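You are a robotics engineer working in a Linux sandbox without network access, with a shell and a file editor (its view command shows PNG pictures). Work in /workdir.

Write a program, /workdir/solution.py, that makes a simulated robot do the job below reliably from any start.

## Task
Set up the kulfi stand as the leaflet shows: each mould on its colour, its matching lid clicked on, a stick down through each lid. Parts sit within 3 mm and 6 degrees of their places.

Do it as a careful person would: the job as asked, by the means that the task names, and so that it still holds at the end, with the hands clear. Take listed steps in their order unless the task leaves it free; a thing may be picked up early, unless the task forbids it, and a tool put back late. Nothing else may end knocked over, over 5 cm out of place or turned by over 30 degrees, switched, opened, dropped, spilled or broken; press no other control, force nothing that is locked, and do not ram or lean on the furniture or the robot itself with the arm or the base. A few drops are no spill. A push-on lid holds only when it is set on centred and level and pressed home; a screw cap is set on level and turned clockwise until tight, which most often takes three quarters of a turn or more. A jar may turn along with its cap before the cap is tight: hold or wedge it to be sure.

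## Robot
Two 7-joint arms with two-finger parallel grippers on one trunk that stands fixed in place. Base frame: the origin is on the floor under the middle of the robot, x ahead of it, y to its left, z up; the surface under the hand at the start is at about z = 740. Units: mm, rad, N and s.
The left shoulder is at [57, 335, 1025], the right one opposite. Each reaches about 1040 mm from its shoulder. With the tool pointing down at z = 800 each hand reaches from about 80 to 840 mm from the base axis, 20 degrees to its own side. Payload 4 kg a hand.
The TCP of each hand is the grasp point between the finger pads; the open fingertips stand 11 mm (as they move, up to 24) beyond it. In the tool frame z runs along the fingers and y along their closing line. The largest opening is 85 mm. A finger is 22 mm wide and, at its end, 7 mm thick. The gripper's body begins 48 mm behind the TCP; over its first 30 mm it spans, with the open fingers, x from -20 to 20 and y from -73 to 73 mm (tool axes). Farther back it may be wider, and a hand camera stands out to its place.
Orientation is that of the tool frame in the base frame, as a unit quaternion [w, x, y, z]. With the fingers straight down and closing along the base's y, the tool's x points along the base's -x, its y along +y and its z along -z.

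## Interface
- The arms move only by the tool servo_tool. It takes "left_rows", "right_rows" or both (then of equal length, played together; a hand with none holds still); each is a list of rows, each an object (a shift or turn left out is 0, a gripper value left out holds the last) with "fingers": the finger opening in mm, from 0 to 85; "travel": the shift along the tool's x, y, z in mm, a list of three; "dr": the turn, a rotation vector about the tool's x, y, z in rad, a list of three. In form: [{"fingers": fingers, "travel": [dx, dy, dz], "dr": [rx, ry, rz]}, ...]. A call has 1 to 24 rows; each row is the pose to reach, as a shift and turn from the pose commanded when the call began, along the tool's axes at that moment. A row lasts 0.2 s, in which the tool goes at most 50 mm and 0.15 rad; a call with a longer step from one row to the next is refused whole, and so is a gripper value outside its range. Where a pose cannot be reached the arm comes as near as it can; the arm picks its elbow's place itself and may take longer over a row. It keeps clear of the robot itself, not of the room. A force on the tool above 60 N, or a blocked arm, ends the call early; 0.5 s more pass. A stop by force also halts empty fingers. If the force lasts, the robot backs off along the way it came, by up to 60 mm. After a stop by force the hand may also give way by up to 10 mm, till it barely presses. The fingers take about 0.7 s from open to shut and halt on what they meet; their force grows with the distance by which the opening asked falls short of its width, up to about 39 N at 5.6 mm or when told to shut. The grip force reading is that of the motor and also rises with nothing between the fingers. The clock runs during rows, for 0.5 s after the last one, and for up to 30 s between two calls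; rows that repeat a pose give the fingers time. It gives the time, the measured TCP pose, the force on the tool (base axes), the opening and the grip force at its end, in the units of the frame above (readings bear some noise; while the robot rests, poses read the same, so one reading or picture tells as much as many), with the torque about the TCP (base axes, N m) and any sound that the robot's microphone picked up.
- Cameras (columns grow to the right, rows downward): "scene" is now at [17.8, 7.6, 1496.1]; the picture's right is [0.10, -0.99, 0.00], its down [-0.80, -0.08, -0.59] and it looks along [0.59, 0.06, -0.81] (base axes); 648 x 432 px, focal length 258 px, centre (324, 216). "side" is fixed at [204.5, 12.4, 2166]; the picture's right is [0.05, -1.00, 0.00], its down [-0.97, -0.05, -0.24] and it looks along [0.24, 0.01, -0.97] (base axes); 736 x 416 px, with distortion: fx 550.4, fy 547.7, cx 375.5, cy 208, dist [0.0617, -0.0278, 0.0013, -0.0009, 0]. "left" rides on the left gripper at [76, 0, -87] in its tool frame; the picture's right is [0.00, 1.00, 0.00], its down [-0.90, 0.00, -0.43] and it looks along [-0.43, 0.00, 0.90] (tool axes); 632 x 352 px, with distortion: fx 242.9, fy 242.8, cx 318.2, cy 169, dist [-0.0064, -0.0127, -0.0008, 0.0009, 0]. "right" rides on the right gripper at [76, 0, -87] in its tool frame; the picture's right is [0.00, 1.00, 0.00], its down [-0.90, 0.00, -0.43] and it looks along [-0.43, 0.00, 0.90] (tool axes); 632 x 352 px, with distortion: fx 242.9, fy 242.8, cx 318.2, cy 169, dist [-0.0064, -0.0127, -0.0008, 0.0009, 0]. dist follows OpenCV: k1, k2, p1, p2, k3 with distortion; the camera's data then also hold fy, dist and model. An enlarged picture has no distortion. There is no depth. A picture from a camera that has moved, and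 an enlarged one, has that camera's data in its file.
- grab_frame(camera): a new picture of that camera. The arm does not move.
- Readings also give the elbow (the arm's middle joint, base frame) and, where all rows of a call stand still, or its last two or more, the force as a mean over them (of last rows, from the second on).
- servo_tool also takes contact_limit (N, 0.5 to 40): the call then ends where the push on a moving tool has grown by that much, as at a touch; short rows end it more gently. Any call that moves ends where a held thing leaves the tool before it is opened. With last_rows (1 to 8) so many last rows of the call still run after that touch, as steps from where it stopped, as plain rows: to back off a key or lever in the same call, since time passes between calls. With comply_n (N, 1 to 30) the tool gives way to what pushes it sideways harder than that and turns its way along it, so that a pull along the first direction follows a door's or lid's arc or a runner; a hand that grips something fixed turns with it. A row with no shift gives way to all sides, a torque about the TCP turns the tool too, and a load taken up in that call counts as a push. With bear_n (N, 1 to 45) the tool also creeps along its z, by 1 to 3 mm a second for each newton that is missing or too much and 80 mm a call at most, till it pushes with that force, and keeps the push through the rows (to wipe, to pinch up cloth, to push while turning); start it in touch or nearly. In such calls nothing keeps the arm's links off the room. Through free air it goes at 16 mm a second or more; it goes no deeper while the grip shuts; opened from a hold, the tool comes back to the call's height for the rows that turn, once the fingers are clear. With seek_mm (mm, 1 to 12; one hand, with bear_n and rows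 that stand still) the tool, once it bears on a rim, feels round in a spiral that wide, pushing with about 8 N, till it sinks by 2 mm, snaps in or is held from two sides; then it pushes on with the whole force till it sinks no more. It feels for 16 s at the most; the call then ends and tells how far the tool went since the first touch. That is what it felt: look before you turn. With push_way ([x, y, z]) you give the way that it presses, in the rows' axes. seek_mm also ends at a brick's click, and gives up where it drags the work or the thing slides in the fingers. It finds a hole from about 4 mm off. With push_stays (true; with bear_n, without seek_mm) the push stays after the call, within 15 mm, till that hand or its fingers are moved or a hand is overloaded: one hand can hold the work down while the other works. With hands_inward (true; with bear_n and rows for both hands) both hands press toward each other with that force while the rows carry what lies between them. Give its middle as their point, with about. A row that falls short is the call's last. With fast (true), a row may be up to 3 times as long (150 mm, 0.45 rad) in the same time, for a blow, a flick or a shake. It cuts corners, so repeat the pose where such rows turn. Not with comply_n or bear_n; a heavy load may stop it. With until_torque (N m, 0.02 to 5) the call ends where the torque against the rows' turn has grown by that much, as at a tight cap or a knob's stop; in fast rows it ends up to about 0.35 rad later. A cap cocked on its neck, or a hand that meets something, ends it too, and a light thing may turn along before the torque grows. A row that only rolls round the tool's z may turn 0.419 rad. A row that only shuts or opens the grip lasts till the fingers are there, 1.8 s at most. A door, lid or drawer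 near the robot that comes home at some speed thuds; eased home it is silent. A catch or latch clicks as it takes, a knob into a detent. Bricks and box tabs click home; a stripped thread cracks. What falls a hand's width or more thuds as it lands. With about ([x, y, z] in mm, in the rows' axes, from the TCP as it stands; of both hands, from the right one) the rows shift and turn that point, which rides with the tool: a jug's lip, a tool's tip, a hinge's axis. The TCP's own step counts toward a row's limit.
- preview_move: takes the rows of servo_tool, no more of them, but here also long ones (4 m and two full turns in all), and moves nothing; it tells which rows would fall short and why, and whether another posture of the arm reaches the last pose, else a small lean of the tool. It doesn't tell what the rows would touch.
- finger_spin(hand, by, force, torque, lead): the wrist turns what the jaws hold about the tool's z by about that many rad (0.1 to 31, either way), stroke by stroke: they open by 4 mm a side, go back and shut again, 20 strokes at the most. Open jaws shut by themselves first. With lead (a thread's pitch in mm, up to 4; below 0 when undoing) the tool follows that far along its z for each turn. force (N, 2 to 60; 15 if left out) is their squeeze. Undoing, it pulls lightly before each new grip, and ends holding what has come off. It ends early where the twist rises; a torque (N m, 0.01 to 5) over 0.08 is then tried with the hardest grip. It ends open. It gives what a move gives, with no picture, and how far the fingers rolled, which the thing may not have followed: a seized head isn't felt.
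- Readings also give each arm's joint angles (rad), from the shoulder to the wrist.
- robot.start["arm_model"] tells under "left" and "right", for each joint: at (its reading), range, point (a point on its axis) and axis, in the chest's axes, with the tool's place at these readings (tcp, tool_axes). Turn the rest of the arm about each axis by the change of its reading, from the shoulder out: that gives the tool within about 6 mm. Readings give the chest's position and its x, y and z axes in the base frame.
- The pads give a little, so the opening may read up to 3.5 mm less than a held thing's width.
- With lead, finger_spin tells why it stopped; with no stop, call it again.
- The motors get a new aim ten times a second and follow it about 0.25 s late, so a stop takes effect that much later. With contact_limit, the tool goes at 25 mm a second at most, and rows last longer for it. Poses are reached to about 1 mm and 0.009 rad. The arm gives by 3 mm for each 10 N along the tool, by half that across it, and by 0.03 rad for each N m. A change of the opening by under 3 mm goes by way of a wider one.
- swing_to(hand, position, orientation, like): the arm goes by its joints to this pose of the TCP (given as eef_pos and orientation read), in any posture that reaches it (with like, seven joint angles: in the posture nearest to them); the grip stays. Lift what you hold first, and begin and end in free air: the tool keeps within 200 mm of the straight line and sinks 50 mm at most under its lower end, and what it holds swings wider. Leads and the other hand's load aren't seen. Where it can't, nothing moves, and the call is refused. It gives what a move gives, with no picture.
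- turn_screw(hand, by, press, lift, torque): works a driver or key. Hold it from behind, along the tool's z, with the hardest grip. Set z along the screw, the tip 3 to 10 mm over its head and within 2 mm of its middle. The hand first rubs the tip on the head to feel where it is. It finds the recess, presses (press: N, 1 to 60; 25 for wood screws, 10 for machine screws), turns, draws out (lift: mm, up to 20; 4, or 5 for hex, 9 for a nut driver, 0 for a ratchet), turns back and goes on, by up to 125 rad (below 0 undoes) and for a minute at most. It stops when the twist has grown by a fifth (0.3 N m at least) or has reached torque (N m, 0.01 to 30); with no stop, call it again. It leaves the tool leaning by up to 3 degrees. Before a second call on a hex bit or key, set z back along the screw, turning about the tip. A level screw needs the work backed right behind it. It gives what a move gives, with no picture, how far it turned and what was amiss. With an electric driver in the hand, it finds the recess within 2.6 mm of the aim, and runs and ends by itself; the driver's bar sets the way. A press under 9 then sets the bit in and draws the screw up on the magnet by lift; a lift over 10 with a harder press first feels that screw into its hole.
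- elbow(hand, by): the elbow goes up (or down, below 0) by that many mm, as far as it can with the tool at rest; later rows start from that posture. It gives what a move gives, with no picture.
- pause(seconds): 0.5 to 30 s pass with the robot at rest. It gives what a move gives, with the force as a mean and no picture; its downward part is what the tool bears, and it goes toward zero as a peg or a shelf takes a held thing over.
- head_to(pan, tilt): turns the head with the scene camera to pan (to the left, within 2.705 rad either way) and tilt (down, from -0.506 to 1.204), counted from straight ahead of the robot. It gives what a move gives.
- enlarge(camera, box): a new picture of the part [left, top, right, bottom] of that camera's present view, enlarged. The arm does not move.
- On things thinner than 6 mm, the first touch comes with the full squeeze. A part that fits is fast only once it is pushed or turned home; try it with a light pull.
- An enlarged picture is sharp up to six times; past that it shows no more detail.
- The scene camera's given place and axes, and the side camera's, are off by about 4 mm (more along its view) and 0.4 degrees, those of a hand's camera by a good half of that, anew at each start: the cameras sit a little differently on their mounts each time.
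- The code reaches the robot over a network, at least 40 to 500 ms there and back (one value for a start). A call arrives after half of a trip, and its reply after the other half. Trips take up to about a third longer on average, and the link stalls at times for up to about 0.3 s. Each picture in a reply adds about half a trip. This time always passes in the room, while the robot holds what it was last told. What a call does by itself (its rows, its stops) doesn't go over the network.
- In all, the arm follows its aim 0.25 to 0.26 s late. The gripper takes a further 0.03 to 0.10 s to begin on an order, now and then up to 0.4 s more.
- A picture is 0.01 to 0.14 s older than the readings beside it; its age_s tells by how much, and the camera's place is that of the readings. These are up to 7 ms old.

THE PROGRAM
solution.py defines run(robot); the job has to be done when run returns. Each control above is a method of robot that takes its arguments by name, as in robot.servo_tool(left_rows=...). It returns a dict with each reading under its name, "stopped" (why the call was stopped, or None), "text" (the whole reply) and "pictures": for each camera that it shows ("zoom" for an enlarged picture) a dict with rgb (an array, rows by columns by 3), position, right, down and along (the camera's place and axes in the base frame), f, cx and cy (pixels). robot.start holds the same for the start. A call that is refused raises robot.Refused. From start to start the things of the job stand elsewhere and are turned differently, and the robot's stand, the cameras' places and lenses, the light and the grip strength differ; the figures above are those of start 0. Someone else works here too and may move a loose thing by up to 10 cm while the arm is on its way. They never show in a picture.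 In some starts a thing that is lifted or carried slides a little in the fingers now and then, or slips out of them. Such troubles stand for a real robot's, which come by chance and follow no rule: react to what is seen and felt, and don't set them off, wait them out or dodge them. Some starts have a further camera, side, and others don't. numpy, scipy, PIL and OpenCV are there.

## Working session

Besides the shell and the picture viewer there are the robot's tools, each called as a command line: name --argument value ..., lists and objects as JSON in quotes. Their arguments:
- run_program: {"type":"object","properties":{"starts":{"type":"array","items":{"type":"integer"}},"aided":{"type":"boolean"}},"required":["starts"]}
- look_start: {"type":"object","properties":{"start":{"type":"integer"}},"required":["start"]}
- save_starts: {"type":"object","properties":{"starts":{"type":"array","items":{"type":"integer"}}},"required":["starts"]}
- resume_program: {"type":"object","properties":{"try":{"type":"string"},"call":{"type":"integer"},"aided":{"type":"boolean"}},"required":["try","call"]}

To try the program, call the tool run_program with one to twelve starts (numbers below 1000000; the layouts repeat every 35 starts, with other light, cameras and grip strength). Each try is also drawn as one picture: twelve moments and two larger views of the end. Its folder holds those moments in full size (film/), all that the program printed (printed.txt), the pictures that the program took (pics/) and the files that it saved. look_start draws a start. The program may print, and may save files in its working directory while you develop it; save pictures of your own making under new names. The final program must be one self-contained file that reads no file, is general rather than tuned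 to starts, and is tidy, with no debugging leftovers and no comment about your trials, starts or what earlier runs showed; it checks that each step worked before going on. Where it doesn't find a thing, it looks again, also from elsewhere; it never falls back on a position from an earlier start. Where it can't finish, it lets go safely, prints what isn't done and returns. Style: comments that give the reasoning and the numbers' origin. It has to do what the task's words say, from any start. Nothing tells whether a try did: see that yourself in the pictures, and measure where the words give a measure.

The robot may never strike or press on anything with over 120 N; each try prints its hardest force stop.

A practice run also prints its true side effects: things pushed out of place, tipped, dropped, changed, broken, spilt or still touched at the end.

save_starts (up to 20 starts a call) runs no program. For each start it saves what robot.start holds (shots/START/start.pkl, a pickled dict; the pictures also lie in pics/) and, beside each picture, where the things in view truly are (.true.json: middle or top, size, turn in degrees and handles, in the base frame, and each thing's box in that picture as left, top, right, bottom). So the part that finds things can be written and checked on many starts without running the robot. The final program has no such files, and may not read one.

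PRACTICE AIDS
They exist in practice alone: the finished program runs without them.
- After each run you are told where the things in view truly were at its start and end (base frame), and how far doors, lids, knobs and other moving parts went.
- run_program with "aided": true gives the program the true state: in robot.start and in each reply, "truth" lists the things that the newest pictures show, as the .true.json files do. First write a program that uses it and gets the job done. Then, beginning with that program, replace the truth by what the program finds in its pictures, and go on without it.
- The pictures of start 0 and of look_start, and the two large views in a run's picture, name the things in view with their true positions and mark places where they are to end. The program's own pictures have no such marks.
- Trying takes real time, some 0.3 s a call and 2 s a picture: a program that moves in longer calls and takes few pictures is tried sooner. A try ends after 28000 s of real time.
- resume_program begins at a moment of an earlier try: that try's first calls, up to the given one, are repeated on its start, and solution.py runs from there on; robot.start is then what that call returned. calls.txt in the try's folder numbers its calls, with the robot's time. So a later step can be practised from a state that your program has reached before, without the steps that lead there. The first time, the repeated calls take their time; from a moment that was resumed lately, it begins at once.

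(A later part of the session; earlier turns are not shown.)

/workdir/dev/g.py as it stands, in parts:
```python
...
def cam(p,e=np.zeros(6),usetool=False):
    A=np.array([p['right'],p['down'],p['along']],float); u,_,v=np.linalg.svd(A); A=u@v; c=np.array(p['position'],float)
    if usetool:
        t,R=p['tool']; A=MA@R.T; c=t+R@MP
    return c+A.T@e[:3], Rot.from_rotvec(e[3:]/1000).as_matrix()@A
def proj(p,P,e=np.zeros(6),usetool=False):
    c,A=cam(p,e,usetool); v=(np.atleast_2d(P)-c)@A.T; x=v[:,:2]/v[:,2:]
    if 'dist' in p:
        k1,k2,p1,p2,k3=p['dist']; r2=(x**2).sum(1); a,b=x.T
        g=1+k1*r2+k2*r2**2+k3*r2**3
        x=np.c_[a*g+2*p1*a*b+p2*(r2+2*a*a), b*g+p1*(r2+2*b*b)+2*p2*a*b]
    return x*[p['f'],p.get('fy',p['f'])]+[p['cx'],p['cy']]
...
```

run_program --starts '[4,5,9,10,13,17]' --aided true

```text
start 4: the program ran to its end; ended at 113 s after 91 calls; force stops 0; side effects: none; picture: runs/007_start4/film.png
truly, at the start (base frame, mm): kulfi stand middle [575.0, 50.0, 775.0], turned -90.0 degrees; white mould holder middle [605.0, 376.0, 754.0], turned 14.0 degrees; orange kulfi mould middle [669.0, 58.0, 782.0], turned -142.0 degrees; bamboo stick middle [518.0, 254.0, 817.0], turned -76.0 degrees; green kulfi mould middle [405.0, -40.0, 782.0], turned -107.0 degrees; bamboo stick middle [591.0, 273.0, 817.0], turned -76.0 degrees; pink kulfi mould middle [535.0, -190.0, 792.0], turned 125.0 degrees; bamboo stick middle [665.0, 291.0, 817.0], turned -76.0 degrees; blue kulfi mould middle [411.0, -202.0, 757.0], turned 105.0 degrees; bamboo stick middle [739.0, 309.0, 817.0], turned -76.0 degrees; orange mould lid middle [568.0, -294.0, 760.0], turned -159.0 degrees; green mould lid middle [726.0, -386.0, 750.0],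 turned -138.0 degrees; pink mould lid middle [478.0, -338.0, 760.0], turned 29.0 degrees; blue mould lid middle [683.0, -50.0, 750.0], turned 3.0 degrees; kulfi parts board middle [616.0, 332.0, 759.0], turned -76.0 degrees; kulfi parts board middle [618.0, -255.0, 749.0], turned -82.0 degrees
truly, at the end (base frame, mm): kulfi stand middle [575.0, 50.0, 775.0], turned -90.0 degrees; white mould holder middle [605.0, 376.0, 754.0], turned 14.0 degrees; orange kulfi mould middle [669.0, 58.0, 782.0], turned -142.0 degrees; bamboo stick middle [518.0, 254.0, 817.0], turned -76.0 degrees; green kulfi mould middle [405.0, -40.0, 782.0], turned -107.0 degrees; bamboo stick middle [591.0, 273.0, 817.0], turned -76.0 degrees; pink kulfi mould middle [535.0, -190.0, 792.0], turned 125.0 degrees; bamboo stick middle [665.0, 291.0, 817.0], turned -76.0 degrees; blue kulfi mould middle [411.0, -202.0, 757.0], turned 105.0 degrees; bamboo stick middle [739.0, 309.0, 817.0], turned -76.0 degrees; orange mould lid middle [568.0, -294.0, 760.0], turned -159.0 degrees; green mould lid middle [726.0, -386.0, 750.0], turned -138.0 degrees; pink mould lid middle [478.0, -338.0, 760.0], turned 29.0 degrees; blue mould lid middle [683.0, -50.0, 750.0], turned 3.0 degrees

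start 5: the program ran to its end; ended at 123 s after 90 calls; force stops 0; side effects: none; picture: runs/007_start5/film.png
truly, at the start (base frame, mm): kulfi stand middle [542.0, 100.0, 775.0], turned 4.0 degrees; white mould holder middle [699.0, 364.0, 754.0], turned 13.0 degrees; orange kulfi mould middle [508.0, -187.0, 782.0], turned -35.0 degrees; bamboo stick middle [610.0, 244.0, 817.0], turned -77.0 degrees; green kulfi mould middle [626.0, -271.0, 792.0], turned 59.0 degrees; bamboo stick middle [684.0, 261.0, 817.0], turned -77.0 degrees; pink kulfi mould middle [727.0, -340.0, 782.0], turned 31.0 degrees; bamboo stick middle [758.0, 278.0, 817.0], turned -77.0 degrees; blue kulfi mould middle [710.0, -219.0, 792.0], turned 8.0 degrees; bamboo stick middle [832.0, 295.0, 817.0], turned -77.0 degrees; orange mould lid middle [636.0, -345.0, 758.0], turned 64.0 degrees; green mould lid middle [869.0, -265.0, 760.0], turned 97.0 degrees; pink mould lid middle [656.0, -44.0, 750.0], turned 80.0 degrees; blue mould lid middle [550.0, -335.0, 756.0], turned 5.0 degrees; kulfi parts board middle [708.0, -233.0, 749.0], turned -81.0 degrees; kulfi parts board middle [710.0, 320.0, 759.0], turned -77.0 degrees
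truly, at the end (base frame, mm): kulfi stand middle [542.0, 100.0, 775.0], turned 4.0 degrees; white mould holder middle [699.0, 364.0, 754.0], turned 13.0 degrees; orange kulfi mould middle [508.0, -187.0, 782.0], turned -35.0 degrees; bamboo stick middle [610.0, 244.0, 817.0], turned -77.0 degrees; green kulfi mould middle [626.0, -271.0, 792.0], turned 59.0 degrees; bamboo stick middle [684.0, 261.0, 817.0], turned -77.0 degrees; pink kulfi mould middle [727.0, -340.0, 782.0], turned 31.0 degrees; bamboo stick middle [758.0, 278.0, 817.0], turned -77.0 degrees; blue kulfi mould middle [710.0, -219.0, 792.0], turned 8.0 degrees; bamboo stick middle [832.0, 295.0, 817.0], turned -77.0 degrees; orange mould lid middle [636.0, -345.0, 758.0], turned 64.0 degrees; green mould lid middle [869.0, -265.0, 760.0], turned 97.0 degrees; pink mould lid middle [656.0, -44.0, 750.0], turned 80.0 degrees; blue mould lid middle [550.0, -335.0, 756.0], turned 5.0 degrees

start 9: the program ran to its end; ended at 130 s after 90 calls; force stops 0; side effects: none; picture: runs/007_start9/film.png
truly, at the start (base frame, mm): kulfi stand middle [575.0, -50.0, 775.0], turned -90.0 degrees; white mould holder middle [605.0, 264.0, 754.0], turned 12.0 degrees; orange kulfi mould middle [693.0, -435.0, 782.0], turned -15.0 degrees; bamboo stick middle [514.0, 146.0, 817.0], turned -78.0 degrees; green kulfi mould middle [460.0, -295.0, 792.0], turned -30.0 degrees; bamboo stick middle [588.0, 161.0, 817.0], turned -78.0 degrees; pink kulfi mould middle [697.0, -63.0, 782.0], turned 49.0 degrees; bamboo stick middle [662.0, 177.0, 817.0], turned -78.0 degrees; blue kulfi mould middle [545.0, -326.0, 792.0], turned -24.0 degrees; bamboo stick middle [736.0, 193.0, 817.0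], turned -78.0 degrees; orange mould lid middle [523.0, -436.0, 760.0], turned 143.0 degrees; green mould lid middle [784.0, -340.0, 759.0], turned -119.0 degrees; pink mould lid middle [710.0, -147.0, 750.0], turned -111.0 degrees; blue mould lid middle [662.0, -356.0, 760.0], turned -78.0 degrees; kulfi parts board middle [615.0, -320.0, 749.0], turned -78.0 degrees; kulfi parts board middle [614.0, 220.0, 759.0], turned -78.0 degrees
truly, at the end (base frame, mm): kulfi stand middle [575.0, -50.0, 775.0], turned -90.0 degrees; white mould holder middle [605.0, 264.0, 754.0], turned 12.0 degrees; orange kulfi mould middle [693.0, -435.0, 782.0], turned -15.0 degrees; bamboo stick middle [514.0, 146.0, 817.0], turned -78.0 degrees; green kulfi mould middle [460.0, -295.0, 792.0], turned -30.0 degrees; bamboo stick middle [588.0, 161.0, 817.0], turned -78.0 degrees; pink kulfi mould middle [697.0, -63.0, 782.0], turned 49.0 degrees; bamboo stick middle [662.0, 177.0, 817.0], turned -78.0 degrees; blue kulfi mould middle [545.0, -326.0, 792.0], turned -24.0 degrees; bamboo stick middle [736.0, 193.0, 817.0], turned -78.0 degrees; orange mould lid middle [523.0, -436.0, 760.0], turned 143.0 degrees; green mould lid middle [784.0, -340.0, 759.0], turned -119.0 degrees; pink mould lid middle [710.0, -147.0, 750.0], turned -111.0 degrees; blue mould lid middle [662.0, -356.0, 760.0], turned -78.0 degrees

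start 10: the program ran to its end; ended at 123 s after 90 calls; force stops 0; side effects: none; picture: runs/007_start10/film.png
truly, at the start (base frame, mm): kulfi stand middle [575.0, 150.0, 775.0], turned -90.0 degrees; white mould holder middle [605.0, 464.0, 754.0], turned 12.0 degrees; orange kulfi mould middle [669.0, -12.0, 782.0], turned 84.0 degrees; bamboo stick middle [514.0, 345.0, 817.0], turned -78.0 degrees; green kulfi mould middle [480.0, -259.0, 782.0], turned 161.0 degrees; bamboo stick middle [588.0, 361.0, 817.0], turned -78.0 degrees; pink kulfi mould middle [458.0, -111.0, 792.0], turned -54.0 degrees; bamboo stick middle [662.0, 377.0, 817.0], turned -78.0 degrees; blue kulfi mould middle [464.0, 163.0, 782.0], turned 55.0 degrees; bamboo stick middle [737.0, 393.0, 817.0], turned -78.0 degrees; orange mould lid middle [565.0, -168.0, 760.0], turned 39.0 degrees; green mould lid middle [674.0, 103.0, 750.0], turned 130.0 degrees; pink mould lid middle [723.0, -190.0, 760.0], turned 8.0 degrees; blue mould lid middle [458.0, 75.0, 750.0], turned -164.0 degrees; kulfi parts board middle [614.0, 420.0, 759.0], turned -78.0 degrees; kulfi parts board middle [625.0, -141.0, 749.0], turned -73.0 degrees
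truly, at the end (base frame, mm): kulfi stand middle [575.0, 150.0, 775.0], turned -90.0 degrees; white mould holder middle [605.0, 464.0, 754.0], turned 12.0 degrees; orange kulfi mould middle [669.0, -12.0, 782.0], turned 84.0 degrees; bamboo stick middle [514.0, 345.0, 817.0], turned -78.0 degrees; green kulfi mould middle [480.0, -259.0, 782.0], turned 161.0 degrees; bamboo stick middle [588.0, 361.0, 817.0], turned -78.0 degrees; pink kulfi mould middle [458.0, -111.0, 792.0], turned -54.0 degrees; bamboo stick middle [662.0, 377.0, 817.0], turned -78.0 degrees; blue kulfi mould middle [464.0, 163.0, 782.0], turned 55.0 degrees; bamboo stick middle [737.0, 393.0, 817.0], turned -78.0 degrees; orange mould lid middle [565.0, -168.0, 760.0], turned 39.0 degrees; green mould lid middle [674.0, 103.0, 750.0], turned 130.0 degrees; pink mould lid middle [723.0, -190.0, 760.0], turned 8.0 degrees; blue mould lid middle [458.0, 75.0, 750.0], turned -164.0 degrees; kulfi parts board middle [614.0, 420.0, 759.0], turned -78.0 degrees

start 13: the program ran to its end; ended at 105 s after 90 calls; force stops 0; side effects: none; picture: runs/007_start13/film.png
truly, at the start (base frame, mm): kulfi stand middle [625.0, 100.0, 775.0], turned -90.0 degrees; white mould holder middle [664.0, 419.0, 754.0], turned 11.0 degrees; orange kulfi mould middle [576.0, -349.0, 782.0], turned -107.0 degrees; bamboo stick middle [571.0, 302.0, 817.0], turned -79.0 degrees; green kulfi mould middle [456.0, -33.0, 782.0], turned 17.0 degrees; bamboo stick middle [645.0, 316.0, 817.0], turned -79.0 degrees; pink kulfi mould middle [487.0, -112.0, 757.0], turned -156.0 degrees; bamboo stick middle [720.0, 331.0, 817.0], turned -79.0 degrees; blue kulfi mould middle [757.0, 67.0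, 782.0], turned -157.0 degrees; bamboo stick middle [794.0, 345.0, 817.0], turned -79.0 degrees; orange mould lid middle [732.0, -90.0, 760.0], turned -56.0 degrees; green mould lid middle [815.0, -218.0, 760.0], turned 140.0 degrees; pink mould lid middle [729.0, -331.0, 750.0], turned -83.0 degrees; blue mould lid middle [504.0, -240.0, 758.0], turned -22.0 degrees; kulfi parts board middle [673.0, 375.0, 759.0], turned -79.0 degrees; kulfi parts board middle [663.0, -201.0, 749.0], turned -74.0 degrees
truly, at the end (base frame, mm): kulfi stand middle [625.0, 100.0, 775.0], turned -90.0 degrees; white mould holder middle [664.0, 419.0, 754.0], turned 11.0 degrees; orange kulfi mould middle [576.0, -349.0, 782.0], turned -107.0 degrees; bamboo stick middle [571.0, 302.0, 817.0], turned -79.0 degrees; green kulfi mould middle [456.0, -33.0, 782.0], turned 17.0 degrees; bamboo stick middle [645.0, 316.0, 817.0], turned -79.0 degrees; pink kulfi mould middle [487.0, -112.0, 757.0], turned -156.0 degrees; bamboo stick middle [720.0, 331.0, 817.0], turned -79.0 degrees; blue kulfi mould middle [757.0, 67.0, 782.0], turned -157.0 degrees; bamboo stick middle [794.0, 345.0, 817.0], turned -79.0 degrees; orange mould lid middle [732.0, -90.0, 760.0], turned -56.0 degrees; green mould lid middle [815.0, -218.0, 760.0], turned 140.0 degrees; pink mould lid middle [729.0, -331.0, 750.0], turned -83.0 degrees; blue mould lid middle [504.0, -240.0, 758.0], turned -22.0 degrees

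start 17: the program ran to its end; ended at 158 s after 91 calls; force stops 0; side effects: none; picture: runs/007_start17/film.png
truly, at the start (base frame, mm): kulfi stand middle [625.0, 0.0, 775.0], turned -90.0 degrees; white mould holder middle [665.0, 323.0, 754.0], turned 11.0 degrees; orange kulfi mould middle [591.0, -433.0, 782.0], turned 107.0 degrees; bamboo stick middle [573.0, 205.0, 817.0], turned -79.0 degrees; green kulfi mould middle [537.0, 14.0, 782.0], turned -98.0 degrees; bamboo stick middle [647.0, 220.0, 817.0], turned -79.0 degrees; pink kulfi mould middle [711.0, -268.0, 792.0], turned -71.0 degrees; bamboo stick middle [722.0, 235.0, 817.0], turned -79.0 degrees; blue kulfi mould middle [452.0, -71.0, 783.0], turned -52.0 degrees; bamboo stick middle [796.0, 250.0, 817.0], turned -79.0 degrees; orange mould lid middle [492.0, -351.0, 750.0], turned -180.0 degrees; green mould lid middle [874.0, -257.0, 750.0], turned 65.0 degrees; pink mould lid middle [445.0, -147.0, 750.0], turned 107.0 degrees; blue mould lid middle [679.0, -373.0, 757.0], turned -19.0 degrees; kulfi parts board middle [665.0, -270.0, 749.0], turned -78.0 degrees; kulfi parts board middle [674.0, 279.0, 759.0], turned -79.0 degrees
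truly, at the end (base frame, mm): kulfi stand middle [625.0, 0.0, 775.0], turned -90.0 degrees; white mould holder middle [665.0, 323.0, 754.0], turned 11.0 degrees; orange kulfi mould middle [591.0, -433.0, 782.0], turned 107.0 degrees; bamboo stick middle [573.0, 205.0, 817.0], turned -79.0 degrees; green kulfi mould middle [537.0, 14.0, 782.0], turned -98.0 degrees; bamboo stick middle [647.0, 220.0, 817.0], turned -79.0 degrees; pink kulfi mould middle [711.0, -268.0, 792.0], turned -71.0 degrees; bamboo stick middle [722.0, 235.0, 817.0], turned -79.0 degrees; blue kulfi mould middle [452.0, -71.0, 783.0], turned -52.0 degrees; bamboo stick middle [796.0, 250.0, 817.0], turned -79.0 degrees; orange mould lid middle [492.0, -351.0, 750.0], turned -180.0 degrees; green mould lid middle [874.0, -257.0, 750.0], turned 65.0 degrees; pink mould lid middle [445.0, -147.0, 750.0], turned 107.0 degrees; blue mould lid middle [679.0, -373.0, 757.0], turned -19.0 degrees
```

```bash
cd /workdir; ls runs; python3 - <<'EOF'
import pickle,glob
for f in sorted(glob.glob('runs/*/shots.pkl'))[2:]:
    T,S=pickle.load(open(f,'rb'))
    L=[t for p in S for t in p['truth'] or [] if 'leaflet' in t['name']]
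    print(f,L[:1],[ (t['centre'],t['yaw']) for t in T if 'board' in t['name']])
EOF
```

```text
001_start0
003_start1
004_start1
005_start1
006_start1
007_start10
007_start13
007_start17
007_start4
007_start5
007_start9
runs/006_start1/shots.pkl [{'name': 'kulfi leaflet', 'centre': [873.0, 20.0, 873.0], 'size': [420.0, 193.0, 265.0], 'yaw': -88.0, 'tilt': 0, 'foot_top_z': [740.0, 1005.0]}] []
runs/007_start10/shots.pkl [{'name': 'kulfi leaflet', 'centre': [860.0, 150.0, 873.0], 'size': [420.0, 193.0, 265.0], 'yaw': -90.0, 'tilt': 0, 'foot_top_z': [740.0, 1005.0]}] [([614.0, 420.0, 759.0], -78.0)]
runs/007_start13/shots.pkl [{'name': 'kulfi leaflet', 'centre': [913.0, 100.0, 873.0], 'size': [420.0, 193.0, 265.0], 'yaw': -91.0, 'tilt': 0, 'foot_top_z': [740.0, 1005.0]}] []
runs/007_start17/shots.pkl [{'name': 'kulfi leaflet', 'centre': [917.0, 5.0, 873.0], 'size': [420.0, 193.0, 265.0], 'yaw': -91.0, 'tilt': 0, 'foot_top_z': [740.0, 1005.0]}] []
runs/007_start4/shots.pkl [{'name': 'kulfi leaflet', 'centre': [870.0, 71.0, 873.0], 'size': [420.0, 193.0, 265.0], 'yaw': -88.0, 'tilt': 0, 'foot_top_z': [740.0, 1005.0]}] []
runs/007_start5/shots.pkl [{'name': 'kulfi leaflet', 'centre': [960.0, 55.0, 873.0], 'size': [420.0, 193.0, 265.0], 'yaw': -89.0, 'tilt': 0, 'foot_top_z': [740.0, 1005.0]}] []
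runs/007_start9/shots.pkl [{'name': 'kulfi leaflet', 'centre': [860.0, -50.0, 873.0], 'size': [420.0, 193.0, 265.0], 'yaw': -90.0, 'tilt': 0, 'foot_top_z': [740.0, 1005.0]}] []
```

```bash
cd /workdir/dev
cat > col.py <<'EOF'
from g import *
import glob
def hull(p,P):
    m=np.zeros(p['rgb'].shape[:2],np.uint8); c,A=cam(p)
    if ((P-c)@A[2]).min()<20: return m
    cv2.fillConvexPoly(m,cv2.convexHull(np.clip(proj(p,P),-5000,5000).astype(np.int32)),1); return m
t=np.linspace(0,6.28,24); C=np.c_[np.cos(t),np.sin(t),0*t]
def lc(px): 
    l=np.log(px.astype(float)+4); return np.c_[l[:,0]-l[:,1],l[:,1]-l[:,2]]
from collections import defaultdict
ALL=defaultdict(list)
for f in sorted(glob.glob('../runs/00[67]*/shots.pkl')):
    T,S=pickle.load(open(f,'rb'))
    ref={}
    for camn in('scene','left','right'):
        m=np.array([np.median(p['rgb'].reshape(-1,3),0) for p in S if p['cam']==camn and 'dist' not in p and p['tag'] in('survey','stand')][(camn=='scene'):])
        ref[camn]=np.median(lc(m),0)
        print(f[8:20],camn,np.median(m,0),ref[camn],lc(m).std(0))
    for p in S:
        if 'dist' in p or p['tag']=='end': continue
        for o in T:
            n=o['name']; c=np.array(o['centre'])
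            if n.endswith('mould') and o['tilt']==0: P=np.r_[c+C*18+[0,0,42],c+C*8-[0,0,36]]; k=n.split()[0]
            elif n.endswith('lid') and o['tilt']==0: P=c+C*21; k=n.split()[0]
            elif 'stick' in n and p['tag']=='stick': P=np.r_[c+C*.7+[0,0,60],c+C*.7-[0,0,30]]; k='stick'; continue
            elif 'board' in n and o['size'][2]>30:
                a=np.radians(o['yaw']); R=Rot.from_rotvec([0,0,a]).as_matrix(); P=np.array([[x,y,-9] for x in(-8,25) for y in(-140,140)])@R.T+c; k='wood'
            elif 'holder' in n:
                a=np.radians(o['yaw']); R=Rot.from_rotvec([0,0,a]).as_matrix(); P=np.array([[x,y,4] for x in(-5,5) for y in(-22,22)])@R.T+c; k='white'
            else: continue
            if p['cam']!='scene' and k not in('wood','white') and p['tag']!=n: continue
            if p['cam']!='scene' and k in('wood','white') and p['tag']!='holder': continue
            px=p['rgb'][hull(p,P)>0]
            if len(px): ALL[k].append((lc(px)-ref[p['cam']])[::max(1,len(px)//400)])
        if p['tag']=='stand' : ALL['any'].append((lc(p['rgb'].reshape(-1,3))-ref[p['cam']])[::200])
im=np.full((800,900,3),255,np.uint8)
cols=dict(any=(150,150,150),orange=(255,120,0),green=(0,160,0),pink=(255,0,160),blue=(0,0,255),wood=(120,70,20),white=(0,200,200))
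for g in np.arange(-2,2.1,.5): 
    cv2.line(im,(int(350+g*250),0),(int(350+g*250),800),(220,220,220) if g else (0,0,0)); cv2.line(im,(0,int(500-g*250)),(900,int(500-g*250)),(220,220,220) if g else (0,0,0))
for k,c in cols.items():
    X=np.concatenate(ALL[k]); print(k,np.percentile(X,[1,10,50,90,99],axis=0).T.round(2).tolist())
    u=np.clip((350+X[:,0]*250).astype(int),0,899); v=np.clip((500-X[:,1]*250).astype(int),0,799); im[v,u]=c
cv2.imwrite('/tmp/a.png',im[...,::-1])
EOF
python3 col.py
```

```text
006_start1/s scene [139. 122.  97.] [0.165 0.221] [0.021 0.012]
006_start1/s left [124. 104.  84.] [0.184 0.205] [0.01  0.001]
006_start1/s right [115.  98.  79.] [0.146 0.206] [0.018 0.014]
007_start10/ scene [128. 121. 101.] [0.038 0.167] [0.012 0.005]
007_start10/ left [136. 120.  96.] [0.121 0.215] [0.013 0.004]
007_start10/ right [140. 118. 102.] [0.166 0.15 ] [0.022 0.011]
007_start13/ scene [144. 126. 103.] [0.13  0.174] [0.014 0.011]
007_start13/ left [144. 127. 106.] [0.122 0.177] [0.009 0.005]
007_start13/ right [134. 122. 108.] [0.091 0.116] [0.016 0.002]
007_start17/ scene [122. 113.  94.] [0.105 0.177] [0.016 0.014]
007_start17/ left [120. 102.  85.] [0.116 0.191] [0.021 0.01 ]
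007_start17/ right [109.  94.  79.] [0.142 0.168] [0.024 0.004]
007_start4/s scene [128. 112.  91.] [0.155 0.2  ] [0.017 0.01 ]
007_start4/s left [137. 117.  93.] [0.165 0.219] [0.01  0.001]
007_start4/s right [137. 117.  97.] [0.159 0.181] [0.007 0.007]
007_start5/s scene [205. 191. 163.] [0.055 0.17 ] [0.01 0.01]
007_start5/s left [157. 140. 115.] [0.118 0.19 ] [0.007 0.006]
007_start5/s right [153. 144. 121.] [0.059 0.169] [0.002 0.004]
007_start9/s scene [130. 113.  92.] [0.157 0.198] [0.015 0.017]
007_start9/s left [135. 113.  92.] [0.195 0.182] [0.015 0.008]
007_start9/s right [138. 117.  97.] [0.153 0.181] [0.027 0.003]
any [[-0.81, -0.13, -0.03, 0.15, 0.82], [-0.69, -0.14, 0.02, 0.26, 0.91]]
orange [[0.0, 0.42, 0.58, 0.94, 1.3], [-0.0, 0.39, 0.92, 1.66, 2.18]]
green [[-1.86, -1.18, -0.8, -0.4, -0.03], [0.01, 0.43, 0.82, 1.39, 2.13]]
pink [[0.06, 0.57, 0.88, 1.45, 2.3], [-1.52, -0.95, -0.63, -0.37, -0.01]]
blue [[-1.79, -1.32, -0.81, -0.32, 0.02], [-1.2, -0.94, -0.68, -0.45, -0.01]]
wood [[0.09, 0.11, 0.14, 0.18, 0.2], [0.16, 0.19, 0.23, 0.28, 0.37]]
white [[-0.14, -0.12, -0.1, -0.07, -0.05], [-0.11, -0.1, -0.09, -0.07, -0.05]]
```

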